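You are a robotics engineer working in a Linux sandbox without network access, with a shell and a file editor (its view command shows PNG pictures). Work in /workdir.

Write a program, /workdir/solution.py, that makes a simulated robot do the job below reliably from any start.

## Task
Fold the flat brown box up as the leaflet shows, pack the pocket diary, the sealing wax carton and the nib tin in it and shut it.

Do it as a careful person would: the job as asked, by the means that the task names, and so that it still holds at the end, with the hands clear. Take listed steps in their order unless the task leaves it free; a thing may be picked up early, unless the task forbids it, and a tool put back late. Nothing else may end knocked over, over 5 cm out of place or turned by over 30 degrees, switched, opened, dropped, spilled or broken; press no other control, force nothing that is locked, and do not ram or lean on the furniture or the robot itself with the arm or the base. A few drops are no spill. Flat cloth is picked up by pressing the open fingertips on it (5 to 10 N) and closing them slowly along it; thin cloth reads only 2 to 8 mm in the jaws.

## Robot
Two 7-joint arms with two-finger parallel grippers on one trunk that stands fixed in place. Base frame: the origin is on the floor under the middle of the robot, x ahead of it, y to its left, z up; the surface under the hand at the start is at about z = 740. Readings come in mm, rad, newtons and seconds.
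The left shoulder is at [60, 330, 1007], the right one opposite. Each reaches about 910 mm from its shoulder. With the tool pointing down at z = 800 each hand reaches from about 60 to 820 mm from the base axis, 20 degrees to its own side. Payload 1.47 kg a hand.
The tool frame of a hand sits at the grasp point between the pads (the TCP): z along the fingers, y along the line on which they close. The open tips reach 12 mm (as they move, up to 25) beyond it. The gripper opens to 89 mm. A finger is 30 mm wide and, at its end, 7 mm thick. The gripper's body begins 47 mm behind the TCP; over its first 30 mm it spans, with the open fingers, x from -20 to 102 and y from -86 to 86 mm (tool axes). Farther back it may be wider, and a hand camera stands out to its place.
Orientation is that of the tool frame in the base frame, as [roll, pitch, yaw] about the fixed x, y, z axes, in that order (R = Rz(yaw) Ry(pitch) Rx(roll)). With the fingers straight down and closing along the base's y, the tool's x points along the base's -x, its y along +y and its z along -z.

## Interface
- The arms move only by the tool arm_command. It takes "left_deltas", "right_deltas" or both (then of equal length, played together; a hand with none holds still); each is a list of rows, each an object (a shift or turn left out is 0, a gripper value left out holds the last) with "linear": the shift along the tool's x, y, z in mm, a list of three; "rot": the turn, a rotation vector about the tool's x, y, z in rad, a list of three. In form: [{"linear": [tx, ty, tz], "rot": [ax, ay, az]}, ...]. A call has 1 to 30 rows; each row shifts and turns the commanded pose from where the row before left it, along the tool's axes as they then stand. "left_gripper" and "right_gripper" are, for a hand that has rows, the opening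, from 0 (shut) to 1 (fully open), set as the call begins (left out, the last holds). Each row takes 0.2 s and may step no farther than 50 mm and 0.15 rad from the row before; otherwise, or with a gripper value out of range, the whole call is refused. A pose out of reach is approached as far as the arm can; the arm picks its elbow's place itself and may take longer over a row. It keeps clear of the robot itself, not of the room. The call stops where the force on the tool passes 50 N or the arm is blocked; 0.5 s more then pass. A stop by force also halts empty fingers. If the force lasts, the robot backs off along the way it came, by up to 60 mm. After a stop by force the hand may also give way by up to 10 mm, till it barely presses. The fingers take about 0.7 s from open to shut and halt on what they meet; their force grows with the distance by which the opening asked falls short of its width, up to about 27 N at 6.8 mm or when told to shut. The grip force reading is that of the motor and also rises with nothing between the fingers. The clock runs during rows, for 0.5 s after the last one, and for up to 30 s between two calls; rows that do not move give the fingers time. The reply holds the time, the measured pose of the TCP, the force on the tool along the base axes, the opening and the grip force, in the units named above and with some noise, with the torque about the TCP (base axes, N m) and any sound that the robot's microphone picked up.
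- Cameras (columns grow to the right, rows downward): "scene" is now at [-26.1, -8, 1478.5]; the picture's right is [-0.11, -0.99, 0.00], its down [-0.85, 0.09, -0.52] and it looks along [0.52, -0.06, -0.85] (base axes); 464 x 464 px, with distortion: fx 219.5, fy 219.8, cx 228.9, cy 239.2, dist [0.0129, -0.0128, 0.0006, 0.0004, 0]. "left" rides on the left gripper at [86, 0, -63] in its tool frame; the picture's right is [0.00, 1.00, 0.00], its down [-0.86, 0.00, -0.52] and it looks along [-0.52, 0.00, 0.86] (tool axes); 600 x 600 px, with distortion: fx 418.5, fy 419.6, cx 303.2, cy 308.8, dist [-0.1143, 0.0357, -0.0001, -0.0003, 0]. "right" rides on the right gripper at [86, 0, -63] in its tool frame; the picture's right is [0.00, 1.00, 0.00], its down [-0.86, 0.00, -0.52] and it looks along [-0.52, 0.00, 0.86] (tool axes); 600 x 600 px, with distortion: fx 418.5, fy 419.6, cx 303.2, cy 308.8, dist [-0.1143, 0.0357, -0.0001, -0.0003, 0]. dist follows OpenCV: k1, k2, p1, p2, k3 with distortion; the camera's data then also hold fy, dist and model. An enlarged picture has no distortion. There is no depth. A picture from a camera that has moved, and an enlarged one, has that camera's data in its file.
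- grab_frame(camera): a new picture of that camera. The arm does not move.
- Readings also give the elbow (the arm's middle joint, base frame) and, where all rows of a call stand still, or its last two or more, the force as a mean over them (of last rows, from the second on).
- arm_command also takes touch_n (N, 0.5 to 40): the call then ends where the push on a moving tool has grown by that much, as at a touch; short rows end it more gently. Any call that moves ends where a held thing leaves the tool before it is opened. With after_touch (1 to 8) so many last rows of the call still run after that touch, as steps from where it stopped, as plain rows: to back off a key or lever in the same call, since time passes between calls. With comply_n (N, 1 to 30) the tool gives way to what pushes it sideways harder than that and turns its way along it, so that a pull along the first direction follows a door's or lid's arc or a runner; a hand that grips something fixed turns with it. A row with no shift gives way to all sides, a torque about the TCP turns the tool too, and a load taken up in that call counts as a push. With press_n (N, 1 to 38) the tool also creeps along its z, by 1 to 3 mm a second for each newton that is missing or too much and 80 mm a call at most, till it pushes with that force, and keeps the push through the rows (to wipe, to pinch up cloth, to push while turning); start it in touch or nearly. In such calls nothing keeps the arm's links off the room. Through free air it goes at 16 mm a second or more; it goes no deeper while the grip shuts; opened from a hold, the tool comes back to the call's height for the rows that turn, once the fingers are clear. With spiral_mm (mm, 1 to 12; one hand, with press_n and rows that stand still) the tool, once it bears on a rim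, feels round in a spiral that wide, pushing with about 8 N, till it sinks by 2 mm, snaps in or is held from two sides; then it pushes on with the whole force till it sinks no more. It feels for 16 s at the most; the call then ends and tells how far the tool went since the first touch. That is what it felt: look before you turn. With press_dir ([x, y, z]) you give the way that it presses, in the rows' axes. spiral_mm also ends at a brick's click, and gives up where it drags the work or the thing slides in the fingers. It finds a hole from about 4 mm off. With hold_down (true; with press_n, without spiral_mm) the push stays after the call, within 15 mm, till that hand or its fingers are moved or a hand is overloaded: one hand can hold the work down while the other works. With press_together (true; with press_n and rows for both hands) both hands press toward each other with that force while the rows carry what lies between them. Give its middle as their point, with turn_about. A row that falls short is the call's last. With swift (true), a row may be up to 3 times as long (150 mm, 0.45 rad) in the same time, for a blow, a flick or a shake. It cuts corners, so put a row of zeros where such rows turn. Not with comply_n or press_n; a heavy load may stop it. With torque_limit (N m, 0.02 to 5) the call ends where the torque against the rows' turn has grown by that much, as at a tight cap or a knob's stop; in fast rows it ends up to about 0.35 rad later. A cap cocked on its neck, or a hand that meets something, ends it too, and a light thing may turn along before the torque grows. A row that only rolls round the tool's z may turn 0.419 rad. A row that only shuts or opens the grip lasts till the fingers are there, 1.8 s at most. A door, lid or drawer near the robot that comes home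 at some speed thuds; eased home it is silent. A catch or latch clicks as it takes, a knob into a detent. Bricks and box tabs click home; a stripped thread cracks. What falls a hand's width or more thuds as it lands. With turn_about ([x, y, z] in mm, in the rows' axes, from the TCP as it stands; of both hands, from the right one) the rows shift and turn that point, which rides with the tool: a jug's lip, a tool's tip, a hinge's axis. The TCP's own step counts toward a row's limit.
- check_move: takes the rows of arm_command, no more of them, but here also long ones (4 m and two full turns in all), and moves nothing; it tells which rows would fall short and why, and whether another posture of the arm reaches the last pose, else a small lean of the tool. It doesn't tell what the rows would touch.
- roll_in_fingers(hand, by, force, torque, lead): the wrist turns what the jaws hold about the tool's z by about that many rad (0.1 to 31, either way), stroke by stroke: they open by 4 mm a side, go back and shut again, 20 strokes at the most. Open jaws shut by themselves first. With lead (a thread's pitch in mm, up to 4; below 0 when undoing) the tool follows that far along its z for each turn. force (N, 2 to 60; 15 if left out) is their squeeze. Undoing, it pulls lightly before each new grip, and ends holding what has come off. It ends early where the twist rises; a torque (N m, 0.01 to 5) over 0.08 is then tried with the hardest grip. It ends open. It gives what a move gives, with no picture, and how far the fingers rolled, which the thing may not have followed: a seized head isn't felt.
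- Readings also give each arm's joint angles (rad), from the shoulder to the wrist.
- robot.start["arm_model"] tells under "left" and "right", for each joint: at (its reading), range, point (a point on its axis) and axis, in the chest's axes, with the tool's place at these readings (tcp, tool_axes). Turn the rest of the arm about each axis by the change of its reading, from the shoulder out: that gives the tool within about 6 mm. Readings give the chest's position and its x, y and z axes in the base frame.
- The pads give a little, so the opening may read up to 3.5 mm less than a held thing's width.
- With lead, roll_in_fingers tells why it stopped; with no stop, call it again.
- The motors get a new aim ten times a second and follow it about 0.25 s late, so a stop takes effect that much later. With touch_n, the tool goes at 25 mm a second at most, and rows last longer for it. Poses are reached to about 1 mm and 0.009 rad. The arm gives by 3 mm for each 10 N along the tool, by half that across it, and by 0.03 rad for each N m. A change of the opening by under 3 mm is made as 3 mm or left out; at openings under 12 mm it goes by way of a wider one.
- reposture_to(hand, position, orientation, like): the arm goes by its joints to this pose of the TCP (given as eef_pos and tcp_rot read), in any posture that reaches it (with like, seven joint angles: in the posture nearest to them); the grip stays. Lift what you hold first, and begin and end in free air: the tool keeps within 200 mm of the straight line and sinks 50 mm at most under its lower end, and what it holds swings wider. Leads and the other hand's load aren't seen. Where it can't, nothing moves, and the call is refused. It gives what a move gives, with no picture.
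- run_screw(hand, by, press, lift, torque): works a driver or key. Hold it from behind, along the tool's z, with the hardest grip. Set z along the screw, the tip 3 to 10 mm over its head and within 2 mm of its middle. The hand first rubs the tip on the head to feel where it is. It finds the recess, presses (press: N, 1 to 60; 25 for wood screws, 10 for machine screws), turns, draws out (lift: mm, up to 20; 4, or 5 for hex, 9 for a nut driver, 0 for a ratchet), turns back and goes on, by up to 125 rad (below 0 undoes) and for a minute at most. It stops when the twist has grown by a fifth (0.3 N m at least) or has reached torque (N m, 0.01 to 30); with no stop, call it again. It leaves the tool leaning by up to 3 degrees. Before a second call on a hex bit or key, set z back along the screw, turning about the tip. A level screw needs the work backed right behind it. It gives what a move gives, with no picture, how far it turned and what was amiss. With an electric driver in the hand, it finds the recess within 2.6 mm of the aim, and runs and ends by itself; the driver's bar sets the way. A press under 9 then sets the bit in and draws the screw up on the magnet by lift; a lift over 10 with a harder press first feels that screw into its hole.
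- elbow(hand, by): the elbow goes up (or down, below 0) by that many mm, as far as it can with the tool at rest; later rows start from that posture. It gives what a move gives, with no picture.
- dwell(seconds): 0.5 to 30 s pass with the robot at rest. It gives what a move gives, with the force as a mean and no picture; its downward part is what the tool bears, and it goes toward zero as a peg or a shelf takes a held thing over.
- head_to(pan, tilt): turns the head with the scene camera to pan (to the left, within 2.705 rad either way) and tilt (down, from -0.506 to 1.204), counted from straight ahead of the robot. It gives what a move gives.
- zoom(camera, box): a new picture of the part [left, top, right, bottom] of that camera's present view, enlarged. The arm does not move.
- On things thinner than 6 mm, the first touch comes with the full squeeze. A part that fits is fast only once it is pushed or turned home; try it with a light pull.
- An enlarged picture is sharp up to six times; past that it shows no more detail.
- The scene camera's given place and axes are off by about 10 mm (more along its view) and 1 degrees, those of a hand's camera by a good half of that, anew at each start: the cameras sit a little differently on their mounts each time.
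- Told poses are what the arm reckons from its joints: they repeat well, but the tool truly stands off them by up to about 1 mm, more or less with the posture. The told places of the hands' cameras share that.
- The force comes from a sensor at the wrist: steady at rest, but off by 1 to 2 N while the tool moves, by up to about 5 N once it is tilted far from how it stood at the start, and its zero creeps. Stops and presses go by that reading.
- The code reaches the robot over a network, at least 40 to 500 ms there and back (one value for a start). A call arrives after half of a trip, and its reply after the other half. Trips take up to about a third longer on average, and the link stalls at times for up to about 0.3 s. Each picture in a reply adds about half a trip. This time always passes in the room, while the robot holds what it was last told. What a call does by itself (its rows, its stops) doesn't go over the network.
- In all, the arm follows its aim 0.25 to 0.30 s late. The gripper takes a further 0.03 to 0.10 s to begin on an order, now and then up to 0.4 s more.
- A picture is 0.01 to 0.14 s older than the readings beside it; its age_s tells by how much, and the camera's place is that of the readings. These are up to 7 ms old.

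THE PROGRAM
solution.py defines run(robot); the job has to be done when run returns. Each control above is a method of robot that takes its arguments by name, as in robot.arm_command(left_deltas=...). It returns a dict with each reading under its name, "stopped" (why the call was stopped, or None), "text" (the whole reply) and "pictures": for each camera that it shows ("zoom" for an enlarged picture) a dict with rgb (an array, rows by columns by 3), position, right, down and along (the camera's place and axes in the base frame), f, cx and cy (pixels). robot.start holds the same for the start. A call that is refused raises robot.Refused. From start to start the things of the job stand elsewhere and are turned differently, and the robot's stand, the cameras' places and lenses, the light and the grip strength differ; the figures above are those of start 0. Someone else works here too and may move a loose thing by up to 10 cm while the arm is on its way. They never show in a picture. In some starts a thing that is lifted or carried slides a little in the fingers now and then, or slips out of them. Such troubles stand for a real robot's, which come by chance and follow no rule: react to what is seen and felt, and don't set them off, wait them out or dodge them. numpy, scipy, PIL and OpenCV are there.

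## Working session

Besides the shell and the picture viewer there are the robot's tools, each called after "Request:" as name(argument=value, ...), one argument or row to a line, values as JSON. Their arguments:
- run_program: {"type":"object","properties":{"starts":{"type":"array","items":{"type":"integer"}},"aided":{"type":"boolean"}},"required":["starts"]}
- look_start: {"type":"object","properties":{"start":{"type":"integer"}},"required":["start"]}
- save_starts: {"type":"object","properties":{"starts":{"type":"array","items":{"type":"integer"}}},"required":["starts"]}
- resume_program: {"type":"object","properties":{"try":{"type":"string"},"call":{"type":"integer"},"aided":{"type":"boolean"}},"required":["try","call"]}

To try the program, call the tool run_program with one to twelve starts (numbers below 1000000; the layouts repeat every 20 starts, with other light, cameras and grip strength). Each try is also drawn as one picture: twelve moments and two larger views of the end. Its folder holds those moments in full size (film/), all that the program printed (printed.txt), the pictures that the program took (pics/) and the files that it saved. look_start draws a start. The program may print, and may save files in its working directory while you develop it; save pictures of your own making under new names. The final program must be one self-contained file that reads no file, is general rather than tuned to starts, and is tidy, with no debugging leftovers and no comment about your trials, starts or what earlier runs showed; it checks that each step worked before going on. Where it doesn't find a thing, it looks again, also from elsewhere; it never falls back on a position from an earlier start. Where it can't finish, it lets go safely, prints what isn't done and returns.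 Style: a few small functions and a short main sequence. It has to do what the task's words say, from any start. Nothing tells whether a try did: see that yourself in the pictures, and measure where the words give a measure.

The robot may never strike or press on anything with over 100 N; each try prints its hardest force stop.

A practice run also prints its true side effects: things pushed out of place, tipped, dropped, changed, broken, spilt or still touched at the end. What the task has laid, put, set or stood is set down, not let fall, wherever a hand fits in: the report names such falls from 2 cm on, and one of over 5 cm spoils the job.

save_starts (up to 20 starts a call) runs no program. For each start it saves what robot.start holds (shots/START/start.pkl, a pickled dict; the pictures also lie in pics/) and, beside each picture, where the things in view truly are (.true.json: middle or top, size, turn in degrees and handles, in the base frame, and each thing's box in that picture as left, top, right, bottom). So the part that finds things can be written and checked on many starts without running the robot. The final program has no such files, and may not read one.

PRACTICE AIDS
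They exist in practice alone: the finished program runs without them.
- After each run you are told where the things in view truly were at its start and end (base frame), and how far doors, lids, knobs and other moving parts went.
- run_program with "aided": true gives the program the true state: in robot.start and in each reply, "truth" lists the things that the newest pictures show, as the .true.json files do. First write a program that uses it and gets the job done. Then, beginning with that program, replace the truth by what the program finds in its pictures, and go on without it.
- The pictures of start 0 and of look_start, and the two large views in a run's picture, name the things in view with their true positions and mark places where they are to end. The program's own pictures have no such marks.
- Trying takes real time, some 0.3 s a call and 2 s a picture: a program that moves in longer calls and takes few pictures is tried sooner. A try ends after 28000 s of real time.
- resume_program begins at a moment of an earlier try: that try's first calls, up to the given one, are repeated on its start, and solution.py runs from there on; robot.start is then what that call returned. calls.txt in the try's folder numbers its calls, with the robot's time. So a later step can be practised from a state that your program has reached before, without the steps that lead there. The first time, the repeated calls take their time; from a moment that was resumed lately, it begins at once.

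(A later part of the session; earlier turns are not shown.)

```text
truly, at the end (base frame, mm): flat brown box middle [387.0, -172.0, 741.0], turned -175.0 degrees; pocket diary middle [421.0, 94.0, 752.0], turned 164.0 degrees; flat brown box inside top [387.0, -174.0, 743.0], turned -175.0 degrees; sealing wax carton middle [442.0, 166.0, 752.0], turned 164.0 degrees; nib tin middle [462.0, 232.0, 752.0], turned 164.0 degrees; flat brown box lid flap middle [412.0, -497.0, 820.0], turned to -1.4 degrees (shut 90.0, open 0.0); flat brown box wall top middle [379.0, -79.0, 785.0], turned to 74.9 degrees (shut 90.0, open 0.0); flat brown box lid middle [404.0, -396.0, 780.0], turned to 15.0 degrees (shut 90.0, open 0.0); flat brown box front wall middle [379.0, -76.0, 763.0], turned to 89.6 degrees (shut 90.0, open 0.0); flat brown box right side middle [295.0, -179.0, 763.0], turned to 89.9 degrees (shut 90.0, open 0.0); flat brown box right lid wing middle [301.0, -407.0, 782.0], turned to 1.3 degrees (shut 90.0, open 0.0); flat brown box left lid wing middle [508.0, -391.0, 781.0], turned to -1.5 degrees (shut 90.0, open 0.0); orange club t-shirt middle [703.0, -767.0, 774.0], its own corners (two of the hem, then the upper outer ends) [[703.0, -698.0, 742.0], [702.0, -754.0, 741.0], [609.0, -795.0, 741.0], [785.0, -708.0, 745.0]], the middle of its top edge [697.0, -858.0, 742.0], 21% lying open; flat brown box right back ear middle [327.0, -275.0, 763.0], turned to 77.8 degrees (shut 90.0, open 0.0); flat brown box left side middle [479.0, -165.0, 763.0], turned to 88.2 degrees (shut 90.0, open 0.0); flat brown box left back ear middle [463.0, -265.0, 764.0], turned to 76.9 degrees (shut 90.0, open 0.0)
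truly, parts that move: flat brown box front wall turns from 90 (shut) to 0 (open) degrees: -0 at the start, -0 to 91.3 on the way, 89.6 at the end; flat brown box wall top turns from 90 (shut) to 0 (open) degrees: 0 at the start, -0.1 to 98 on the way, 74.9 at the end; flat brown box inner wall turns from 90 (shut) to 0 (open) degrees: 0 at the start, 0 to 108.9 on the way, 103.8 at the end; flat brown box right side turns from 90 (shut) to 0 (open) degrees: 0 at the start, 0 to 136.5 on the way, 89.9 at the end; flat brown box left side turns from 90 (shut) to 0 (open) degrees: 0 at the start, 0 to 141.4 on the way, 88.2 at the end; flat brown box right front ear turns from 90 (shut) to 0 (open) degrees: -0 at the start, -4.3 to 151.6 on the way, 89.6 at the end; flat brown box left front ear turns from 90 (shut) to 0 (open) degrees: -0 at the start, -14.8 to 136.9 on the way, 89.9 at the end; flat brown box back wall turns from 90 (shut) to 0 (open) degrees: -0 at the start, -2.3 to 61.7 on the way, 6.7 at the end
Letting go and looking again: the right jaws read 0.0 mm, not 1 to 6
Letting go and looking again: the right jaws read 0.0 mm, not 1 to 6
Letting go and looking again: stopped in row 15 (right hand): the force on the tool passed its limit at 66 N (the readings are from after the stop); the commanded pose is now the measured one
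Stopped: an arm does not get where it should. Not done: crease the lid's wings and flap; fold the lid's wings in; pack the pocket diary; pack the sealing wax carton; pack the nib tin; shut the lid.

start 49: the program ran to its end; ended at 896 s after 516 calls; force stops 0; side effects: none; picture: runs/044_start49/film.png
truly, at the start (base frame, mm): flat brown box middle [411.0, -192.0, 741.0], turned -175.0 degrees; pocket diary middle [351.0, 160.0, 752.0], turned 152.0 degrees; flat brown box inside top [412.0, -194.0, 743.0], turned -175.0 degrees; sealing wax carton middle [387.0, 226.0, 752.0], turned 152.0 degrees; nib tin middle [420.0, 287.0, 752.0], turned 152.0 degrees; flat brown box front wall middle [400.0, -74.0, 741.0], turned to -0.0 degrees (shut 90.0, open 0.0); flat brown box left front ear middle [513.0, -61.0, 741.0], turned to -0.0 degrees (shut 90.0, open 0.0); flat brown box wall top middle [398.0, -49.0, 741.0], turned to 0.0 degrees (shut 90.0, open 0.0); flat brown box inner wall middle [396.0, -25.0, 741.0], turned to 0.0 degrees (shut 90.0, open 0.0); order tray middle [385.0, 224.0, 745.0], turned 152.0 degrees; flat brown box left side middle [524.0, -181.0, 741.0], turned to 0.0 degrees (shut 90.0, open 0.0); flat brown box right front ear middle [288.0, -83.0, 741.0], turned to -0.0 degrees (shut 90.0, open 0.0); flat brown box right side middle [299.0, -203.0, 741.0], turned to 0.0 degrees (shut 90.0, open 0.0); leaflet middle [742.0, -167.0, 873.0], turned -106.0 degrees; flat brown box left back ear middle [535.0, -298.0, 741.0], turned to 0.0 degrees (shut 90.0, open 0.0); flat brown box back wall middle [423.0, -310.0, 741.0], turned to -0.0 degrees (shut 90.0, open 0.0)
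truly, at the end (base frame, mm): flat brown box middle [409.0, -153.0, 741.0], turned -177.0 degrees; flat brown box inside top [409.0, -154.0, 743.0], turned -177.0 degrees; flat brown box left back ear middle [481.0, -242.0, 763.0], turned to 89.4 degrees (shut 90.0, open 0.0); leaflet middle [742.0, -167.0, 873.0], turned -106.0 degrees; flat brown box left lid wing middle [495.0, -151.0, 767.0], turned to 93.3 degrees (shut 90.0, open 0.0); flat brown box wall top middle [403.0, -59.0, 785.0], turned to 82.3 degrees (shut 90.0, open 0.0); flat brown box left side middle [500.0, -147.0, 763.0], turned to 89.1 degrees (shut 90.0, open 0.0); flat brown box back wall middle [414.0, -250.0, 763.0], turned to 88.7 degrees (shut 90.0, open 0.0); flat brown box lid middle [409.0, -159.0, 784.0], turned to 92.0 degrees (shut 90.0, open 0.0); flat brown box front wall middle [403.0, -56.0, 763.0], turned to 89.4 degrees (shut 90.0, open 0.0); flat brown box inner wall middle [403.0, -63.0, 764.0], turned to 96.7 degrees (shut 90.0, open 0.0); flat brown box lid flap middle [403.0, -67.0, 765.0], turned to 87.9 degrees (shut 90.0, open 0.0); order tray middle [385.0, 224.0, 745.0], turned 152.0 degrees; flat brown box right lid wing middle [322.0, -161.0, 767.0], turned to 91.6 degrees (shut 90.0, open 0.0); flat brown box right side middle [317.0, -158.0, 763.0], turned to 89.3 degrees (shut 90.0, open 0.0); green cloth middle [673.0, 300.0, 761.0], its own corners [[708.0, 216.0, 763.0], [581.0, 256.0, 743.0], [641.0, 276.0, 783.0], [766.0, 287.0, 741.0]], 30% lying open
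truly, parts that move: flat brown box front wall turns from 90 (shut) to 0 (open) degrees: -0 at the start, -0 to 91.2 on the way, 89.4 at the end; flat brown box left front ear turns from 90 (shut) to 0 (open) degrees: -0 at the start, -13.4 to 140.9 on the way, 89.5 at the end; flat brown box wall top turns from 90 (shut) to 0 (open) degrees: 0 at the start, 0 to 97.7 on the way, 82.3 at the end; flat brown box inner wall turns from 90 (shut) to 0 (open) degrees: 0 at the start, 0 to 108.6 on the way, 96.7 at the end; flat brown box left side turns from 90 (shut) to 0 (open) degrees: 0 at the start, 0 to 140.7 on the way, 89.1 at the end; flat brown box right front ear turns from 90 (shut) to 0 (open) degrees: -0 at the start, -9.4 to 147.7 on the way, 89.5 at the end; flat brown box right side turns from 90 (shut) to 0 (open) degrees: 0 at the start, 0 to 138.8 on the way, 89.3 at the end; flat brown box left back ear turns from 90 (shut) to 0 (open) degrees: 0 at the start, -13.4 to 142 on the way, 89.4 at the end
The box is folded, packed and shut.

start 57: the program ran to its end; ended at 45 s after 41 calls; force stops 0; side effects: none; picture: runs/044_start57/film.png
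truly, at the start (base frame, mm): flat brown box middle [551.0, -149.0, 741.0], turned 164.0 degrees; pocket diary middle [405.0, 226.0, 752.0], turned 72.0 degrees; flat brown box inside top [550.0, -151.0, 743.0], turned 164.0 degrees; sealing wax carton middle [476.0, 203.0, 752.0], turned 72.0 degrees; nib tin middle [542.0, 181.0, 752.0], turned 72.0 degrees; flat brown box right side middle [442.0, -117.0, 741.0], turned to 0.0 degrees (shut 90.0, open 0.0); flat brown box right front ear middle [476.0, -2.0, 741.0], turned to -0.0 degrees (shut 90.0, open 0.0); flat brown box right back ear middle [409.0, -230.0, 741.0], turned to 0.0 degrees (shut 90.0, open 0.0); flat brown box front wall middle [583.0, -35.0, 741.0], turned to -0.0 degrees (shut 90.0, open 0.0); flat brown box back wall middle [518.0, -263.0, 741.0], turned to -0.0 degrees (shut 90.0, open 0.0); flat brown box wall top middle [590.0, -11.0, 741.0], turned to 0.0 degrees (shut 90.0, open 0.0); flat brown box inner wall middle [597.0, 12.0, 741.0], turned to 0.0 degrees (shut 90.0, open 0.0); order tray middle [473.0, 204.0, 745.0], turned 72.0 degrees; flat brown box left side middle [659.0, -180.0, 741.0], turned to 0.0 degrees (shut 90.0, open 0.0); flat brown box right lid wing middle [386.0, -345.0, 741.0], turned to 0.0 degrees (shut 90.0, open 0.0); flat brown box left front ear middle [693.0, -65.0, 741.0], turned to -0.0 degrees (shut 90.0, open 0.0)
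truly, at the end (base frame, mm): flat brown box middle [474.0, -146.0, 742.0], turned 176.0 degrees; pocket diary middle [405.0, 226.0, 752.0], turned 72.0 degrees; flat brown box inside top [474.0, -148.0, 743.0], turned 176.0 degrees; sealing wax carton middle [476.0, 203.0, 752.0], turned 72.0 degrees; nib tin middle [542.0, 181.0, 752.0], turned 72.0 degrees; flat brown box inner wall middle [484.0, 21.0, 742.0], turned to -0.0 degrees (shut 90.0, open 0.0); flat brown box left back ear middle [579.0, -271.0, 742.0], turned to 0.0 degrees (shut 90.0, open 0.0); flat brown box wall top middle [483.0, -3.0, 742.0], turned to 0.2 degrees (shut 90.0, open 0.0); flat brown box front wall middle [481.0, -28.0, 742.0], turned to -0.0 degrees (shut 90.0, open 0.0); flat brown box left front ear middle [594.0, -33.0, 742.0], turned to 0.0 degrees (shut 90.0, open 0.0); flat brown box back wall middle [466.0, -264.0, 742.0], turned to -0.0 degrees (shut 90.0, open 0.0); flat brown box left side middle [587.0, -153.0, 742.0], turned to 0.0 degrees (shut 90.0, open 0.0); flat brown box left lid wing middle [563.0, -386.0, 742.0], turned to 0.0 degrees (shut 90.0, open 0.0); order tray middle [473.0, 204.0, 745.0], turned 72.0 degrees; flat brown box lid middle [459.0, -377.0, 741.0], turned to 0.0 degrees (shut 90.0, open 0.0); leaflet middle [818.0, -166.0, 873.0], turned -91.0 degrees
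truly, parts that move: flat brown box right side turns from 90 (shut) to 0 (open) degrees: 0 at the start, 0 to 0 on the way, -0 at the end; flat brown box right front ear turns from 90 (shut) to 0 (open) degrees: -0 at the start, -0 to -0 on the way, 0 at the end; flat brown box right back ear turns from 90 (shut) to 0 (open) degrees: 0 at the start, 0 to 0 on the way, 0 at the end; flat brown box front wall turns from 90 (shut) to 0 (open) degrees: -0 at the start, -0 to -0 on the way, -0 at the end; flat brown box back wall turns from 90 (shut) to 0 (open) degrees: -0 at the start, -0 to -0 on the way, -0 at the end; flat brown box wall top turns from 90 (shut) to 0 (open) degrees: 0 at the start, 0 to 0.2 on the way, 0.2 at the end; flat brown box inner wall turns from 90 (shut) to 0 (open) degrees: 0 at the start, 0 to 0 on the way, -0 at the end; flat brown box left side turns from 90 (shut) to 0 (open) degrees: 0 at the start, 0 to 0 on the way, 0 at the end
Letting go and looking again: the box does not look as it should
Stopped: the box does not look as it should. Not done: survey the blank; crease the near side; crease the far side; raise the near side; raise the far side; fold the front ears in; fold the back ears in; crease the front wall; roll the front wall over and lock it; crease the back wall; raise the back wall; crease the lid's wings and flap; fold the lid's wings in; pack the pocket diary; pack the sealing wax carton; pack the nib tin; shut the lid.

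start 59: the program ran to its end; ended at 606 s after 422 calls; force stops 0; side effects: none; picture: runs/044_start59/film.png
truly, at the start (base frame, mm): flat brown box middle [420.0, -126.0, 741.0], turned 177.0 degrees; pocket diary middle [342.0, 218.0, 752.0], turned 92.0 degrees; flat brown box inside top [420.0, -128.0, 743.0], turned 177.0 degrees; sealing wax carton middle [417.0, 220.0, 752.0], turned 92.0 degrees; nib tin middle [486.0, 222.0, 752.0], turned 92.0 degrees; green cloth middle [673.0, 350.0, 761.0], its own corners [[708.0, 266.0, 763.0], [582.0, 306.0, 743.0], [641.0, 326.0, 783.0], [766.0, 337.0, 741.0]], 30% lying open; order tray middle [414.0, 220.0, 745.0], turned 92.0 degrees; flat brown box back wall middle [414.0, -244.0, 741.0], turned to -0.0 degrees (shut 90.0, open 0.0); flat brown box left side middle [533.0, -132.0, 741.0], turned to 0.0 degrees (shut 90.0, open 0.0); flat brown box left back ear middle [527.0, -249.0, 741.0], turned to 0.0 degrees (shut 90.0, open 0.0); flat brown box right side middle [307.0, -121.0, 741.0], turned to 0.0 degrees (shut 90.0, open 0.0); flat brown box right back ear middle [302.0, -238.0, 741.0], turned to 0.0 degrees (shut 90.0, open 0.0); flat brown box front wall middle [426.0, -8.0, 741.0], turned to -0.0 degrees (shut 90.0, open 0.0); flat brown box lid middle [409.0, -357.0, 741.0], turned to 0.0 degrees (shut 90.0, open 0.0); flat brown box wall top middle [428.0, 17.0, 741.0], turned to 0.0 degrees (shut 90.0, open 0.0); flat brown box left front ear middle [539.0, -12.0, 741.0], turned to -0.0 degrees (shut 90.0, open 0.0)
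truly, at the end (base frame, mm): flat brown box middle [396.0, -156.0, 741.0], turned -178.0 degrees; pocket diary middle [342.0, 218.0, 752.0], turned 92.0 degrees; flat brown box inside top [396.0, -157.0, 743.0], turned -178.0 degrees; sealing wax carton middle [417.0, 220.0, 752.0], turned 92.0 degrees; nib tin middle [486.0, 222.0, 752.0], turned 92.0 degrees; leaflet middle [713.0, -32.0, 873.0], turned -91.0 degrees; flat brown box left back ear middle [468.0, -251.0, 765.0], turned to 79.2 degrees (shut 90.0, open 0.0); flat brown box left front ear middle [459.0, -53.0, 765.0], turned to 74.2 degrees (shut 90.0, open 0.0); flat brown box left side middle [489.0, -153.0, 763.0], turned to 85.6 degrees (shut 90.0, open 0.0); flat brown box inner wall middle [390.0, 8.0, 765.0], turned to 0.0 degrees (shut 90.0, open 0.0); flat brown box wall top middle [391.0, -15.0, 757.0], turned to 0.4 degrees (shut 90.0, open 0.0); flat brown box left lid wing middle [507.0, -386.0, 742.0], turned to 1.3 degrees (shut 90.0, open 0.0); flat brown box front wall middle [392.0, -39.0, 749.0], turned to 18.9 degrees (shut 90.0, open 0.0); flat brown box back wall middle [400.0, -274.0, 742.0], turned to 0.9 degrees (shut 90.0, open 0.0); order tray middle [414.0, 220.0, 745.0], turned 92.0 degrees; flat brown box right back ear middle [327.0, -254.0, 767.0], turned to 82.9 degrees (shut 90.0, open 0.0)
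truly, parts that move: flat brown box back wall turns from 90 (shut) to 0 (open) degrees: -0 at the start, -0 to 15.3 on the way, 0.9 at the end; flat brown box left side turns from 90 (shut) to 0 (open) degrees: 0 at the start, 0 to 142.9 on the way, 85.6 at the end; flat brown box left back ear turns from 90 (shut) to 0 (open) degrees: 0 at the start, -19.6 to 144.2 on the way, 79.2 at the end; flat brown box right side turns from 90 (shut) to 0 (open) degrees: 0 at the start, 0 to 138.1 on the way, 79.6 at the end; flat brown box right back ear turns from 90 (shut) to 0 (open) degrees: 0 at the start, -7.8 to 150.5 on the way, 82.9 at the end; flat brown box front wall turns from 90 (shut) to 0 (open) degrees: -0 at the start, -0 to 48.6 on the way, 18.9 at the end; flat brown box lid turns from 90 (shut) to 0 (open) degrees: 0 at the start, -1.2 to 0 on the way, -1.1 at the end; flat brown box wall top turns from 90 (shut) to 0 (open) degrees: 0 at the start, 0 to 0.4 on the way, 0.4 at the end
Letting go and looking again: what was held has slipped out of the fingers
Letting go and looking again: the rolled front wall is 0.0 mm thick
Letting go and looking again: the rolled front wall is 0.0 mm thick
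Letting go and looking again: the rolled front wall is 0.0 mm thick
Letting go and looking again: the rolled front wall is 0.0 mm thick
Stopped: 4 attempts failed. Not done: roll the front wall over and lock it; crease the back wall; raise the back wall; crease the lid's wings and flap; fold the lid's wings in; pack the pocket diary; pack the sealing wax carton; pack the nib tin; shut the lid.

start 60: the program ran to its end; ended at 906 s after 543 calls; force stops 0; side effects: none; picture: runs/044_start60/film.png
truly, at the start (base frame, mm): flat brown box middle [409.0, -195.0, 741.0], turned 173.0 degrees; pocket diary middle [463.0, 251.0, 752.0], turned -21.0 degrees; flat brown box inside top [409.0, -197.0, 743.0], turned 173.0 degrees; sealing wax carton middle [436.0, 181.0, 752.0], turned -21.0 degrees; nib tin middle [411.0, 117.0, 752.0], turned -21.0 degrees; flat brown box front wall middle [424.0, -78.0, 741.0], turned to -0.0 degrees (shut 90.0, open 0.0); flat brown box left side middle [522.0, -210.0, 741.0], turned to 0.0 degrees (shut 90.0, open 0.0); flat brown box wall top middle [428.0, -53.0, 741.0], turned to 0.0 degrees (shut 90.0, open 0.0); flat brown box right side middle [297.0, -181.0, 741.0], turned to 0.0 degrees (shut 90.0, open 0.0); flat brown box left front ear middle [537.0, -90.0, 741.0], turned to -0.0 degrees (shut 90.0, open 0.0); flat brown box inner wall middle [431.0, -29.0, 741.0], turned to 0.0 degrees (shut 90.0, open 0.0); flat brown box back wall middle [394.0, -313.0, 741.0], turned to -0.0 degrees (shut 90.0, open 0.0); order tray middle [437.0, 184.0, 745.0], turned -21.0 degrees; flat brown box right front ear middle [313.0, -62.0, 741.0], turned to -0.0 degrees (shut 90.0, open 0.0); flat brown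 box left back ear middle [506.0, -326.0, 741.0], turned to 0.0 degrees (shut 90.0, open 0.0); flat brown box right back ear middle [282.0, -298.0, 741.0], turned to 0.0 degrees (shut 90.0, open 0.0)
truly, at the end (base frame, mm): flat brown box middle [398.0, -175.0, 741.0], turned -177.0 degrees; flat brown box inside top [398.0, -176.0, 743.0], turned -177.0 degrees; leaflet middle [736.0, -281.0, 873.0], turned -82.0 degrees; flat brown box left back ear middle [470.0, -265.0, 763.0], turned to 89.3 degrees (shut 90.0, open 0.0); flat brown box left lid wing middle [484.0, -175.0, 767.0], turned to 92.7 degrees (shut 90.0, open 0.0); flat brown box left side middle [490.0, -170.0, 763.0], turned to 89.1 degrees (shut 90.0, open 0.0); flat brown box lid middle [398.0, -182.0, 784.0], turned to 93.3 degrees (shut 90.0, open 0.0); flat brown box wall top middle [394.0, -81.0, 785.0], turned to 84.6 degrees (shut 90.0, open 0.0); flat brown box back wall middle [403.0, -272.0, 763.0], turned to 87.1 degrees (shut 90.0, open 0.0); order tray middle [437.0, 184.0, 745.0], turned -21.0 degrees; flat brown box front wall middle [393.0, -78.0, 763.0], turned to 89.3 degrees (shut 90.0, open 0.0); flat brown box inner wall middle [394.0, -85.0, 764.0], turned to 94.4 degrees (shut 90.0, open 0.0); flat brown box lid flap middle [394.0, -89.0, 766.0], turned to 86.2 degrees (shut 90.0, open 0.0); green cloth middle [673.0, 250.0, 761.0], its own corners [[708.0, 166.0, 763.0], [581.0, 206.0, 743.0], [641.0, 226.0, 783.0], [766.0, 237.0, 741.0]], 30% lying open; flat brown box right lid wing middle [312.0, -183.0, 767.0], turned to 93.0 degrees (shut 90.0, open 0.0); flat brown box right side middle [307.0, -179.0, 763.0], turned to 89.7 degrees (shut 90.0, open 0.0)
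truly, parts that move: flat brown box front wall turns from 90 (shut) to 0 (open) degrees: -0 at the start, -0 to 90.7 on the way, 89.3 at the end; flat brown box left side turns from 90 (shut) to 0 (open) degrees: 0 at the start, 0 to 139 on the way, 89.1 at the end; flat brown box wall top turns from 90 (shut) to 0 (open) degrees: 0 at the start, 0 to 97.6 on the way, 84.6 at the end; flat brown box right side turns from 90 (shut) to 0 (open) degrees: 0 at the start, 0 to 138 on the way, 89.7 at the end; flat brown box left front ear turns from 90 (shut) to 0 (open) degrees: -0 at the start, -9.7 to 138.7 on the way, 89.5 at the end; flat brown box inner wall turns from 90 (shut) to 0 (open) degrees: 0 at the start, 0 to 108.5 on the way, 94.4 at the end; flat brown box back wall turns from 90 (shut) to 0 (open) degrees: -0 at the start, -2.3 to 90.6 on the way, 87.1 at the end; flat brown box right front ear turns from 90 (shut) to 0 (open) degrees: -0 at the start, -7.7 to 147.4 on the way, 89.5 at the end
Letting go and looking again: what was held has slipped out of the fingers
The box is folded, packed and shut.
```

```bash
cd /workdir; for s in 32 41 44 47; do echo == $s; grep -n "^STEP\|^LOOK\|PRINT\|LOCATE" runs/044_start$s/log.txt | sed -n '/STEP 8/,$p' | cut -c1-200 | head -26; done
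```

```text
== 32
170:STEP 8 roll_front() c229
176:LOOK c241 t416 [ 466.5 -149.7    5.5] err[-1.5 -0.7  0.5] Sf=89/89
210:LOOK c281 t487 [ 466.2 -149.1    5.4] err[-0.8 -1.1  0.4] F=86/89 T=100/91 I=91/88 Sn=90 Sf=91/90 Efn=90/90 Eff=90/90
211:STEP 9 crease_back() c281
232:LOOK c311 t539 [ 466.2 -150.3    5.6] err[-0.8 -1.3 -0.4] B=20/16
233:STEP 10 raise_back() c311
250:LOOK c335 t585 [ 465.2 -149.6    5.5] err[-0.8 -0.6 -0.5] B=22/19 L=19/22
259:PRINT Letting go and looking again: the right jaws read 0.0 mm, not 1 to 6
266:LOOK c356 t618 [ 465.2 -149.5    5.5] err[-0.8 -0.5 -0.5] B=22/19 L=18/22
275:PRINT Letting go and looking again: the right jaws read 0.0 mm, not 1 to 6
282:LOOK c377 t651 [ 463.7 -149.5    5.6] err[-0.3 -1.5 -0.4] B=22/19 L=19/22
291:PRINT Letting go and looking again: the right jaws read 0.0 mm, not 1 to 6
298:LOOK c398 t684 [ 462.4 -150.1    5.4] err[-0.6 -1.1  0.4] B=21/18 L=18/22
301:PRINT Stopped: 4 attempts failed. Not done: raise the back wall; crease the lid's wings and flap; fold the lid's wings in; pack the pocket diary; pack the sealing wax carton; pack the nib tin; shu
== 41
172:STEP 8 roll_front() c231
178:LOOK c243 t408 [ 414.6 -158.5    3.3] err[-1.4 -1.5  0.3] Sf=90/90
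211:LOOK c281 t470 [ 414.5 -158.1    3.2] err[-2.5 -2.1  0.2] F=84/89 T=85/92 I=93/88 Sn=90 Sf=90/90 Efn=90 Eff=90/90
212:STEP 9 crease_back() c281
233:LOOK c311 t520 [ 411.5 -160.4    3.3] err[-1.5 -2.4  0.3] B=20/17
234:STEP 10 raise_back() c311
251:LOOK c335 t566 [ 408.2 -160.8    2.8] err[-1.8 -1.8 -0.2] B=27/23 L=14/18
252:STEP 11 crease_lid() c335
262:PRINT Letting go and looking again: the right jaws read 0.0 mm, not 1 to 6
269:LOOK c357 t600 [ 402.8 -149.     3.8] err[-2.2 -2.  -0.2] Fl=58/-1 Wn=-1 Wf=-4/-0
279:PRINT Letting go and looking again: the right jaws read 0.0 mm, not 1 to 6
286:LOOK c379 t636 [ 395.2 -137.     4.5] err[-1.8 -2.   0.5] Fl=31/-1 Wn=-1 Wf=-4/-2
294:PRINT Letting go and looking again: stopped in row 2 (right hand): the force on the tool passed its limit at 66 N (the readings are from after the stop); the commanded pose is now the measured one
301:LOOK c399 t666 [ 392.5 -137.     4.5] err[-1.5 -2.   0.5] Fl=23/-1 Wn=1 Wf=-2/-2
308:PRINT Letting go and looking again: stopped in row 14 (right hand): the force on the tool passed its limit at 68 N (the readings are from after the stop); the commanded pose is now the measured on
314:LOOK c417 t695 [ 391.5 -136.5    4.9] err[-1.5 -1.5 -0.1] Fl=24/-1 Wn=1 Wf=-2/-2
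317:PRINT Stopped: 4 attempts failed. Not done: crease the lid's wings and flap; fold the lid's wings in; pack the pocket diary; pack the sealing wax carton; pack the nib tin; shut the lid.
== 44
171:STEP 8 roll_front() c230
177:LOOK c242 t414 [ 407.3 -149.3   -0.8] err[-0.7 -1.3  0.2] Sf=90/89
209:LOOK c279 t477 [ 407.7 -149.5   -1. ] err[-0.3 -1.5  0. ] F=86/89 T=83/92 I=93/88 Sn=91 Sf=90/90 Efn=90/90 Eff=90/90
210:STEP 9 crease_back() c279
231:LOOK c309 t529 [ 407.4 -149.8   -1.1] err[-0.6 -1.8 -0.1] B=17/17
232:STEP 10 raise_back() c309
249:LOOK c333 t577 [ 406.5 -149.7   -1.2] err[-0.5 -1.7 -0.2] B=29/27 L=10/13
250:STEP 11 crease_lid() c333
284:LOOK c376 t662 [ 405.2 -150.2   -1.6] err[-0.8 -1.2 -0.6] Fl=57/59 Wn=41 Wf=39/42
285:STEP 12 fold_wings() c376
305:LOOK c402 t721 [ 407.5 -153.1   -1.5] err[-0.5 -2.1 -0.5] B=15/15 L=8/8 Wn=89 Wf=93/93
306:STEP 13 pack('pocket diary',) c402
327:LOOK c429 t757 [ 407.6 -153.2   -1.5] err[-0.4 -2.2 -0.5]
328:STEP 14 pack('sealing wax carton',) c429
348:LOOK c455 t791 [ 407.4 -153.1   -1.5] err[-0.6 -2.1 -0.5]
349:STEP 15 pack('nib tin',) c455
369:LOOK c482 t831 [ 407.6 -153.2   -1.5] err[-0.4 -2.2 -0.5]
370:STEP 16 shut_lid() c482
380:PRINT Letting go and looking again: stopped in row 23 (right hand): the force on the tool passed its limit at 57 N (the readings are from after the stop); the commanded pose is now the measured on
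385:LOOK c502 t866 [ 411.8 -148.1   -0.3] err[-0.2 -1.1 -0.3] B=17 L=32/27 Fl=52/59
395:PRINT Letting go and looking again: stopped in row 22 (right hand): the force on the tool passed its limit at 59 N (the readings are from after the stop); the commanded pose is now the measured on
400:LOOK c522 t901 [ 416.8 -143.8    1.3] err[-1.2 -0.8  0.3] B=19 L=34/30 Fl=53/59
410:PRINT Letting go and looking again: stopped in row 23 (right hand): the force on the tool passed its limit at 58 N (the readings are from after the stop); the commanded pose is now the measured on
415:LOOK c542 t936 [ 422.2 -138.8    3.2] err[-0.8 -0.8  0.2] B=19 L=35/32 Fl=54/59
425:PRINT Letting go and looking again: stopped in row 23 (right hand): the force on the tool passed its limit at 56 N (the readings are from after the stop); the commanded pose is now the measured on
431:LOOK c563 t970 [ 425.5 -135.3    4.3] err[-0.5 -0.3  0.3] B=19 L=37/32 Fl=52/59
== 47
171:STEP 8 roll_front() c230
177:LOOK c242 t370 [ 403.4 -196.3    1.9] err[-1.6 -0.3  0.9] Sf=89/89
210:LOOK c281 t430 [ 403.7 -197.3    1.7] err[-1.3 -2.3  0.7] F=87/89 T=85/90 I=93/89 Sn=91 Sf=90/90 Efn=90 Eff=90/90
211:STEP 9 crease_back() c281
232:LOOK c311 t476 [ 401.3 -198.7    1.8] err[-1.7 -1.7  0.8] B=18/15
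233:STEP 10 raise_back() c311
250:LOOK c335 t518 [ 399.7 -197.8    2.2] err[-1.3 -1.8  0.2] B=26/25 L=14/15
251:STEP 11 crease_lid() c335
261:PRINT Letting go and looking again: the right jaws read 0.0 mm, not 1 to 6
268:LOOK c357 t548 [ 392.9 -185.8    3.7] err[-2.1 -1.8  0.7] Fl=25/-1 Wn=-0 Wf=-3/-1
278:PRINT Letting go and looking again: the right jaws read 0.0 mm, not 1 to 6
285:LOOK c379 t580 [ 385.3 -174.4    4.7] err[-1.7 -1.4  0.7] Fl=36 Wn=-1 Wf=-4/-2
292:PRINT Letting go and looking again: stopped in row 15 (right hand): the force on the tool passed its limit at 66 N (the readings are from after the stop); the commanded pose is now the measured on
298:PRINT Stopped: an arm does not get where it should. Not done: crease the lid's wings and flap; fold the lid's wings in; pack the pocket diary; pack the sealing wax carton; pack the nib tin; shut t
```

```bash
cd /workdir && for s in 45 57; do echo == $s; cut -c1-200 runs/044_start$s/log.txt; done
```

```text
== 45
  repose right [0.473, -0.091, 0.049, 1.967, 0.003, 1.265, -2.621] -> [-1.1, 0.517, 1.569, 1.663, -0.518, 1.485, 0.513] None
  repose left [1.306, -0.387, -0.894, 2.1, -0.311, 1.306, -2.608] -> [-0.426, 0.56, 1.293, 1.478, -0.541, 1.503, 0.859] None
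  park:188 R[ 560.  -260.   289.7]F[-0.1  0.   0. ]w88.7 L[540.2  59.5 279.6]F[ 0.   0.  -0.2]w88.7
  park:190 R[ 559.9 -260.   289.7]F[-0.2  0.2  0. ]w0.0 L[540.1  59.6 279.6]F[-0.2 -0.1 -0.1]w0.0
LOCATE c6 t12 [ 499.3 -196.3    6.3] err[-6.7 -8.3  1.3]
CALIBRATE c9 t12 [ 505.1 -193.4    5.3] err[-0.9 -5.4  0.3]
HOME [ 410. -180.    0.]
STEP 0 survey() c9
  slide_blank:512 L[ -0.4 139.2  78.9]F[-0.1 -0.2  0. ]w0.0 R[  -1.2 -230.5   73.4]F[0.  0.  0.1]w0.0
  check c13 t16 [ 505.1 -193.4    5.3] err[-0.9 -5.4  0.3]
  slide_blank:514 L[ -0.5 139.5  21.4]F[-0.2 -0.4  0.1]w0.0
  slide_blank:514 L[ -0.6 139.6   7.7]F[ 0.1 -0.5  1. ]w0.0
  slide_blank:514 R[  -0.9 -229.6   16.1]F[-0.1  0.2  0.2]w0.0
  slide_blank:514 R[  -1.6 -230.3    3.1]F[ 0.1 -0.2  0.5]w0.0
  slide_blank:521 L[  5.  138.3   6.5]F[ 4.9 -2.  11. ]w0.0 ERR[ 5.  -1.7  6.6  0.1 -0.7  0.5] R[   6.5 -230.8    2.9]F[ 4.9 -0.8 13.6]w0.0 ERR[ 6.5 -0.8  6.8  0.2 -0.6  0.2]
  slide_blank:522 L[ -0.1 140.4  23.4]F[ 0.  -0.1 -0.1]w0.0 R[   0.6 -230.4   20. ]F[-0.1  0.2  0.1]w0.0
  park:188 R[   0.4 -229.9  140.5]F[-0.2 -0.1  0.1]w0.0 L[  0.2 139.9 140. ]F[0.  0.2 0. ]w0.0
  park:190 R[150.5 -81.1 290.7]F[-0.2  0.3  0.2]w0.0 L[129.8 239.8 280. ]F[-0.3 -0.3  0. ]w0.0
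  repose right [-1.07, 0.389, 1.449, 1.662, -0.389, 1.445, 0.422] -> [-1.091, 0.511, 1.559, 1.658, -0.513, 1.491, 0.51] None
LOCATE c27 t38 [ 423.8 -179.8    2.6] err[ 1.8 -5.8 -0.4]
LOOK c30 t38 [ 420.6 -178.5    2.9] err[-1.4 -4.5 -0.1]
PRINT Letting go and looking again: the box does not look as it should
  park:188 R[135.2 -88.4 289.7]F[-0.2  0.3  0.1]w0.0 L[131.2 232.  280. ]F[-0.3 -0.1 -0.1]w0.0
  park:190 R[135.1 -88.3 289.7]F[-0.1  0.3  0.2]w0.0 L[131.2 232.  279.9]F[-0.2 -0.2  0.1]w0.0
LOCATE c37 t42 [ 423.8 -179.7    2.6] err[ 1.8 -5.7 -0.4]
LOOK c40 t42 [ 420.6 -178.5    2.9] err[-1.4 -4.5 -0.1]
  park:188 R[135.1 -88.3 289.7]F[-0.1  0.4  0.1]w0.0 L[131.2 232.  280. ]F[-0.2 -0.1 -0.1]w0.0
  park:190 R[135.  -89.5 290.2]F[0.  0.2 0. ]w0.0 L[131.2 232.  280. ]F[-0.2 -0.1  0.1]w0.0
PRINT Stopped: the box does not look as it should. Not done: survey the blank; crease the near side; crease the far side; raise the near side; raise the far side; fold the front ears in; fold the back
== 57
  repose right [0.571, -0.112, -0.059, 2.021, -0.007, 1.23, -2.628] -> [-1.1, 0.517, 1.569, 1.663, -0.52, 1.489, 0.517] None
  repose left [0.937, -0.398, -0.478, 2.051, -0.18, 1.449, -2.63] -> [-0.419, 0.559, 1.286, 1.473, -0.538, 1.508, 0.857] None
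  park:188 R[ 559.7 -259.9  289.7]F[0.  0.  0.1]w88.9 L[539.8  60.2 280.1]F[ 0.2 -0.1 -0.1]w88.9
  park:190 R[ 559.7 -259.9  289.7]F[ 0.1 -0.1  0.2]w0.0 L[539.9  60.2 280.1]F[ 0.2 -0.1  0. ]w0.0
LOCATE c6 t13 [ 558.6 -167.6  -16.7] err[  7.6 -18.6  -0.7]
CALIBRATE c9 t13 [ 552.5 -153.6  -16.3] err[ 1.5 -4.6 -0.3]
HOME [ 465. -150.    0.]
STEP 0 survey() c9
  slide_blank:512 L[  0.6 138.6  78.2]F[0.1 0.4 0.1]w0.0 R[  -0.6 -230.1   72.2]F[0.  0.  0.2]w0.0
  check c13 t16 [ 552.5 -153.6  -16.3] err[ 1.5 -4.6 -0.3]
  slide_blank:514 L[  0.1 138.7  20.2]F[-0.1  0.6  0.2]w0.0
  slide_blank:514 L[  0.7 139.3   7.7]F[-0.   0.4  1.3]w0.0
  slide_blank:514 R[  -0.6 -228.8   14.5]F[-0.   0.1  0.1]w0.0
  slide_blank:514 R[  -0.7 -229.9    2.9]F[-0.2 -0.2  0.7]w0.0
  slide_blank:521 L[  8.7 139.3   6.8]F[ 7.3  0.5 14.5]w0.0 ERR[ 8.7 -0.7 10.1  0.1 -0.9  0.6] R[   0.6 -230.4    2.9]F[ 0.1 -0.4  5.6]w0.0
  slide_blank:522 L[ -0.4 140.7  20.2]F[0.1 0.1 0.1]w0.0 R[  -0.4 -230.4   25.1]F[ 0.  -0.1  0.1]w0.0
  park:188 R[   0.1 -229.9  140.1]F[ 0.1 -0.1  0.2]w0.0 L[  0.1 141.4 140. ]F[0.  0.  0.1]w0.0
  park:190 R[  95.1 -110.9  290.1]F[ 0.2 -0.5  0.2]w0.0 L[ 75.5 210.3 279.4]F[-0.2 -0.1 -0.1]w0.0
LOCATE c26 t37 [ 479.1 -150.9   -3.7] err[ 5.1 -4.9  0.3]
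LOOK c29 t37 [ 475.5 -150.5   -3.8] err[ 1.5 -4.5  0.2]
PRINT Letting go and looking again: the box does not look as it should
  park:188 R[  91.1 -104.   289.6]F[ 0.  -0.2  0.2]w0.0 L[ 50.9 215.  279.4]F[ 0.1  0.  -0.1]w0.0
  park:190 R[  90.9 -102.7  290.9]F[-0.1 -0.   0.2]w0.0 L[ 50.7 214.8 280.3]F[ 0.   0.  -0.3]w0.0
LOCATE c36 t42 [ 479.  -150.9   -3.7] err[ 5.  -4.9  0.3]
LOOK c39 t42 [ 475.5 -150.6   -3.8] err[ 1.5 -4.6  0.2]
  park:188 R[  91.  -102.8  290.8]F[-0.1 -0.1  0.2]w0.0 L[ 50.7 214.8 280.3]F[ 0.   0.  -0.3]w0.0
  park:190 R[  91.9 -103.8  289.7]F[ 0.  -0.2  0.2]w0.0 L[ 49.7 213.9 279.6]F[0.  0.  0.1]w0.0
PRINT Stopped: the box does not look as it should. Not done: survey the blank; crease the near side; crease the far side; raise the near side; raise the far side; fold the front ears in; fold the back
```

```bash
cd /workdir && for r in runs/04[124]_*; do echo -n "$r "; grep -A30 "STEP 10" $r/log.txt | grep -m1 "^LOOK" | sed 's/.*err\[[^]]*\]//' | tr '\n' ' '; grep -A30 "STEP 9" $r/log.txt | grep -m1 "^LOOK" | sed 's/.*err\[[^]]*\]//'|tr '\n' ' '; grep -A40 "STEP 12" $r/log.txt | grep -m1 "^LOOK" | sed 's/.*err\[[^]]*\]//'; done; sed -n '/STEP 10/,/^LOOK/p' runs/044_start32/log.txt | cut -c1-200;  sed -n '/STEP 10/,/^LOOK/p' runs/044_start46/log.txt | cut -c1-200; sed -n '/STEP 10/,/^LOOK/p' runs/042_start6/log.txt | cut -c1-200
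```

```text
runs/041_start21  B=35/35 L=3/4  B=20/21  B=26/28 L=3/1 Wn=91 Wf=92/93
runs/041_start23  B=32/32 L=6/7  B=15/16  B=24/25 L=5/3 Wn=89 Wf=92/91
runs/041_start25  B=31/30 L=9/11  B=14/15  B=21/22 L=7/6 Wn=91 Wf=93/93
runs/041_start27  B=33/33 L=4/3  B=18/18  B=25/27 L=2/1 Wn=91 Wf=93/94
runs/041_start30  B=36/36 L=-0/-0  B=16/18  B=25/28 L=2/-1 Wn=91/94 Wf=91/92
runs/041_start33  B=34/34 L=5/4  B=16/18  B=27/27 L=2/1 Wn=91 Wf=93/92
runs/041_start34  B=35/36 L=0/-0  B=20/21  B=27/29 L=1/-1 Wn=90 Wf=93/93
runs/041_start38  B=32/32 L=8/8  B=14/15  B=23/24 L=5/4 Wn=91/93 Wf=93/92
runs/042_start22  B=31/28 L=9/12  B=20/18  B=20/21 L=8/7 Wn=94/95 Wf=89/90
runs/042_start24  B=36/36 L=0/-0  B=17/18  B=27/29 L=1/-1 Wn=90 Wf=93/92
runs/042_start28  B=35/34 L=3/3  B=19/20  B=27/28 L=2/0 Wn=92 Wf=94/94
runs/042_start29  B=35/35 L=3/3  B=18/19  B=27/28 L=2/0 Wn=92 Wf=91/91
runs/042_start31  B=35/35 L=-0/-0  B=18/19  B=27/28 L=0/-1 Wn=94 Wf=93/93
runs/042_start32 runs/042_start35  B=35/36 L=1/-0  B=19/20  B=26/29 L=1/-1 Wn=89 Wf=94/94
runs/042_start36  B=36/36 L=0/-0  B=20/20  B=28/29 L=0/-1 Wn=93 Wf=94/94
runs/042_start38  B=33/34 L=5/4  B=16/17  B=24/26 L=4/1 Wn=93/94 Wf=94/93
runs/042_start6  B=35/36 L=1/-0  B=19/20  B=26/29 L=2/-1 Wn=89 Wf=93/93
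runs/044_start32  B=22/19 L=19/22  B=20/16 runs/044_start40  B=34/36 L=2/-0  B=19/20  B=27/29 L=1/-1 Wn=90 Wf=93/93
runs/044_start41  B=27/23 L=14/18  B=20/17 runs/044_start43  B=36/36 L=0/-0  B=19/20  B=27/29 L=1/-1 Wn=91 Wf=94/94
runs/044_start44  B=29/27 L=10/13  B=17/17  B=15/15 L=8/8 Wn=89 Wf=93/93
runs/044_start45 runs/044_start46  B=36/36 L=-0/-0  B=19/20  B=27/29 L=1/-1 Wn=91 Wf=93/93
runs/044_start47  B=26/25 L=14/15  B=18/15 runs/044_start49  B=35/35 L=2/2  B=18/19  B=26/28 L=2/0 Wn=89 Wf=93/93
runs/044_start57 runs/044_start59 runs/044_start60  B=34/35 L=1/-0  B=19/20  B=26/28 L=1/-1 Wn=91 Wf=92/93
STEP 10 raise_back() c311
  face_lid:680 L[-92.5  -0.3  94.9]F[-0.5  0.2 -0.2]w39.9
  check c315 t544 [ 466.2 -150.3    5.6] err[-0.8 -1.3 -0.4]
  take_side:587 L[-92.3  -0.3  24. ]F[-0.1  0.1  0.4]w39.9
  take_side:588 L[-92.3  -0.3  24.3]F[-0.3  0.1  0.4]w2.7
  check c320 t549 [ 466.2 -150.3    5.6] err[ 0.2 -1.3 -0.4]
  face_lid:682 R[   0.9 -368.1  101.5]F[-0.8  0.4 -1.2]w69.9
  raise_back:689 R[   0.7 -314.5   81.4]F[-1.   0.1 -1. ]w69.9
  raise_back:690 R[   1.1 -314.6   81.9]F[-0.8  0.5 -1. ]w2.7
  raise_back:691 R[ -0.2 -91.9 236.2]F[-0.8 -1.  -2.3]w2.7
  raise_back:693 R[  -0.6 -263.7  163.4]F[-1.3  0.2 -0.4]w2.7
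  raise_back:694 R[   0.8 -263.8  163.4]F[-0.8  0.5 -0.8]w70.3
  raise_back:695 R[   0.1 -310.   281.2]F[-0.8  0.7 -1.3]w70.3
  leave_side:593 L[-92.1   0.2  24. ]F[-0.3 -0.2  0.4]w44.8
  leave_side:594 L[-91.7   0.1  94.7]F[ 0.1 -0.   0.1]w44.8
  park:188 R[   0.2 -310.   280.5]F[-0.9  0.7 -0.5]w70.3 L[-91.2   0.2 140.3]F[-0.1 -0.3 -0.2]w44.8
  park:190 R[  82.9 -118.6  291.5]F[-0.6  0.5  0. ]w0.0 L[ 93.8 201.8 280.3]F[-0.3 -0.3 -0.2]w0.0
LOOK c335 t585 [ 465.2 -149.6    5.5] err[-0.8 -0.6 -0.5] B=22/19 L=19/22
STEP 10 raise_back() c312
  face_lid:680 L[-91.7   0.1  93. ]F[0.6 0.1 0.2]w39.9
  check c316 t522 [ 405.  -157.8    1.2] err[-0.   1.2  0.2]
  take_side:587 L[-90.6   0.6  22.1]F[ 0.9 -0.4  0.2]w39.9
  take_side:588 L[-90.8   0.5  22.1]F[ 0.7 -0.3  0.2]w2.7
  check c321 t527 [ 405.  -157.8    1.2] err[-1.   0.2  0.2]
  face_lid:682 R[  -1.2 -370.1   96.8]F[-1.  -0.4  0.8]w69.9
  raise_back:689 R[  -1.1 -316.    78.5]F[-0.9 -0.4  0.5]w69.9
  raise_back:690 R[  -1.  -316.2   77.6]F[-1.1 -1.1  0.8]w3.3
  raise_back:691 R[ -0.2 -92.6 234.5]F[-0.6 -0.3 -2.5]w3.3
  raise_back:693 R[  -0.8 -264.5  162.9]F[-1.1  0.7 -1.1]w3.3
  raise_back:694 R[  -0.6 -264.9  163.4]F[-0.5 -0.2  0.3]w70.5
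  raise_back:695 R[  -0.6 -310.8  280.5]F[-0.4 -0.2  0. ]w70.5
  leave_side:593 L[-90.4   0.6  22.7]F[0.7 0.1 0.2]w44.7
  leave_side:594 L[-91.3   1.2  92.8]F[ 0.8 -0.   0.3]w44.7
  park:188 R[  -0.4 -311.   280.4]F[-0.5 -0.1  0.4]w70.5 L[-91.6   0.2 139.6]F[ 0.8 -0.2  0.4]w44.7
  park:190 R[ 152.1 -106.5  289.9]F[-0.1  0.3  0.1]w0.0 L[139.9 215.8 279.5]F[ 0.8 -0.2  0.1]w0.0
LOOK c336 t564 [ 405.8 -157.8    1.5] err[-0.2  0.2 -0.5] B=36/36 L=-0/-0
STEP 10 raise_back() c296
  face_lid:679 L[-92.6  -0.2  95.2]F[-0.7 -0.7 -1.2]w39.9
  check c300 t502 [ 402.3 -156.8    2.3] err[-0.7  1.2  0.3]
  take_side:586 L[-91.7   0.3  24.8]F[-0.5 -0.3 -1.3]w39.9
  take_side:587 L[-92.    0.3  24.9]F[-0.5 -0.5 -0.8]w3.1
  check c305 t507 [ 402.3 -156.8    2.3] err[-0.7  1.2  0.3]
  face_lid:681 R[  -1.  -369.7   96.7]F[ 0.2 -0.8  0.7]w69.9
  raise_back:688 R[  -0.1 -315.9   77.8]F[-0.  -0.8  0.8]w69.9
  raise_back:689 R[  -0.5 -315.7   78.5]F[ 0.1 -0.7  1.1]w2.7
  raise_back:690 R[  0.  -93.1 235. ]F[-1.4 -1.3 -1.2]w3.1
  raise_back:692 R[  -0.8 -264.6  163.3]F[-0.7  0.8 -1. ]w3.1
  raise_back:693 R[  -0.4 -265.5  163.7]F[ 0.1 -0.8  0.5]w70.3
  raise_back:694 R[  -0.9 -310.6  279.8]F[-0.1 -0.8  1. ]w70.3
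  leave_side:592 L[-91.5   0.3  24.6]F[-0.6 -0.1 -1.2]w44.7
  leave_side:593 L[-91.7   0.8  95. ]F[-0.4 -0.4 -1.3]w44.7
  park:188 R[ 153.1 -110.9  289.8]F[-0.  -0.4  1.1]w0.0 L[146.7 212.  280.4]F[ 0.2 -0.2  0. ]w0.0
LOOK c319 t543 [ 402.4 -156.1    2.7] err[-1.6  0.9 -0.3] B=35/36 L=1/-0
```

```bash
cd /workdir && ls runs/044_start32/film runs/044_start45/pics | head -80; cat vt1.py | head -40; cat mont.py
```

```text
runs/044_start32/film:
00_0s.png
01_25s.png
02_60s.png
03_82s.png
04_108s.png
05_138s.png
06_209s.png
07_281s.png
08_353s.png
09_438s.png
10_605s.png
11_688s.png

runs/044_start45/pics:
000_left.json
000_left.png
000_right.json
000_right.png
000_scene.json
000_scene.png
007_scene.json
007_scene.png
008_zoom.json
008_zoom.png
009_right.json
009_right.png
010_left.json
010_left.png
012_zoom.json
012_zoom.png
013_right.json
013_right.png
014_left.json
014_left.png
028_zoom.json
028_zoom.png
029_right.json
029_right.png
030_left.json
030_left.png
032_scene.json
032_scene.png
033_zoom.json
033_zoom.png
034_right.json
034_right.png
035_left.json
035_left.png
038_zoom.json
038_zoom.png
039_right.json
039_right.png
040_left.json
040_left.png
042_scene.json
042_scene.png
043_zoom.json
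043_zoom.png
044_right.json
044_right.png
045_left.json
045_left.png
import pickle,sys,time,glob,json
exec(open('p1_head.py').read()); exec(open('p3_eyes.py').read())
np.set_printoptions(precision=1,suppress=True,linewidth=200)
from PIL import Image
AB={'far side':'Sf','near side':'Sn','front wall':'F','wall top':'T','inner wall':'I','back wall':'B','lid':'L','flap':'Fl','far wing':'Wf','near wing':'Wn','far front ear':'Eff','near front ear':'Efn','far back ear':'Ebf','near back ear':'Ebn'}
BA={v:k for k,v in AB.items()}
class Fake:
    def __init__(s): s.d=None; s.wide=None; s.w=False
    def head_to(s,**k): pass
    def grab_frame(s,camera): return {'pictures':{camera:s.wide if camera=='scene' else s.d['pics'][camera]}}
    def zoom(s,camera,box): return {'pictures':{'zoom':s.d['pics']['scene']}}
def draw(views,st,name):
    ims=[]
    for v in views:
        im=np.uint8(np.dstack([127+127*v.card]*3))
        for r in shape(st): cv2.polylines(im,[np.int32(v.project(r.mean(1))*16)],True,(255,0,0),1,shift=4)
        ims.append(cv2.resize(im,(600,600)))
    Image.fromarray(np.hstack(ims)).save(name)
def calib(run):
    L=[pickle.load(open(f'runs/{run}/look{i:02d}.pkl','rb')) for i in range(3)]
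    r=Fake(); r.wide=pickle.load(open(f'runs/{run}/scene.pkl','rb'))['pic']; r.d=L[0]
    b=Box(r); t=time.time(); b.locate(); tr=np.r_[L[0]['place'][:2],L[0]['yaw']]; e0=b.state[:3]-tr
    views=b.views(); b.state=refine(views,climb(views,b.state),(),list(b.cameras.values())); e1=b.state[:3]-tr; goal=b.work_place()
    views+=[View(l['pics']['right'],b.cameras['right']) for l in L[1:]]
    b.state=refine(views,b.state,(),list(b.cameras.values()))
    print(run,e0,e1,b.state[:3]-tr,'goal',goal,*[(c.table*100).round() for c in b.cameras.values()],round(time.time()-t,1))
    return b,views,L
import sys
from PIL import Image, ImageDraw
out=sys.argv[1]; cols=int(sys.argv[2]); size=int(sys.argv[3]); files=sys.argv[4:]
rot=out.endswith('_r.png')
rows=(len(files)+cols-1)//cols
im=Image.new('RGB',(cols*size,rows*size))
for i,f in enumerate(files):
    a=Image.open(f).convert('RGB')
    k=size/max(a.size); a=a.resize((int(a.size[0]*k),int(a.size[1]*k)),Image.LANCZOS)
    if rot: a=a.rotate(180)
    ImageDraw.Draw(a).text((4,4),f.split('/')[-1],fill=(0,255,255))
    im.paste(a,((i%cols)*size,(i//cols)*size))
im.save(out)
```

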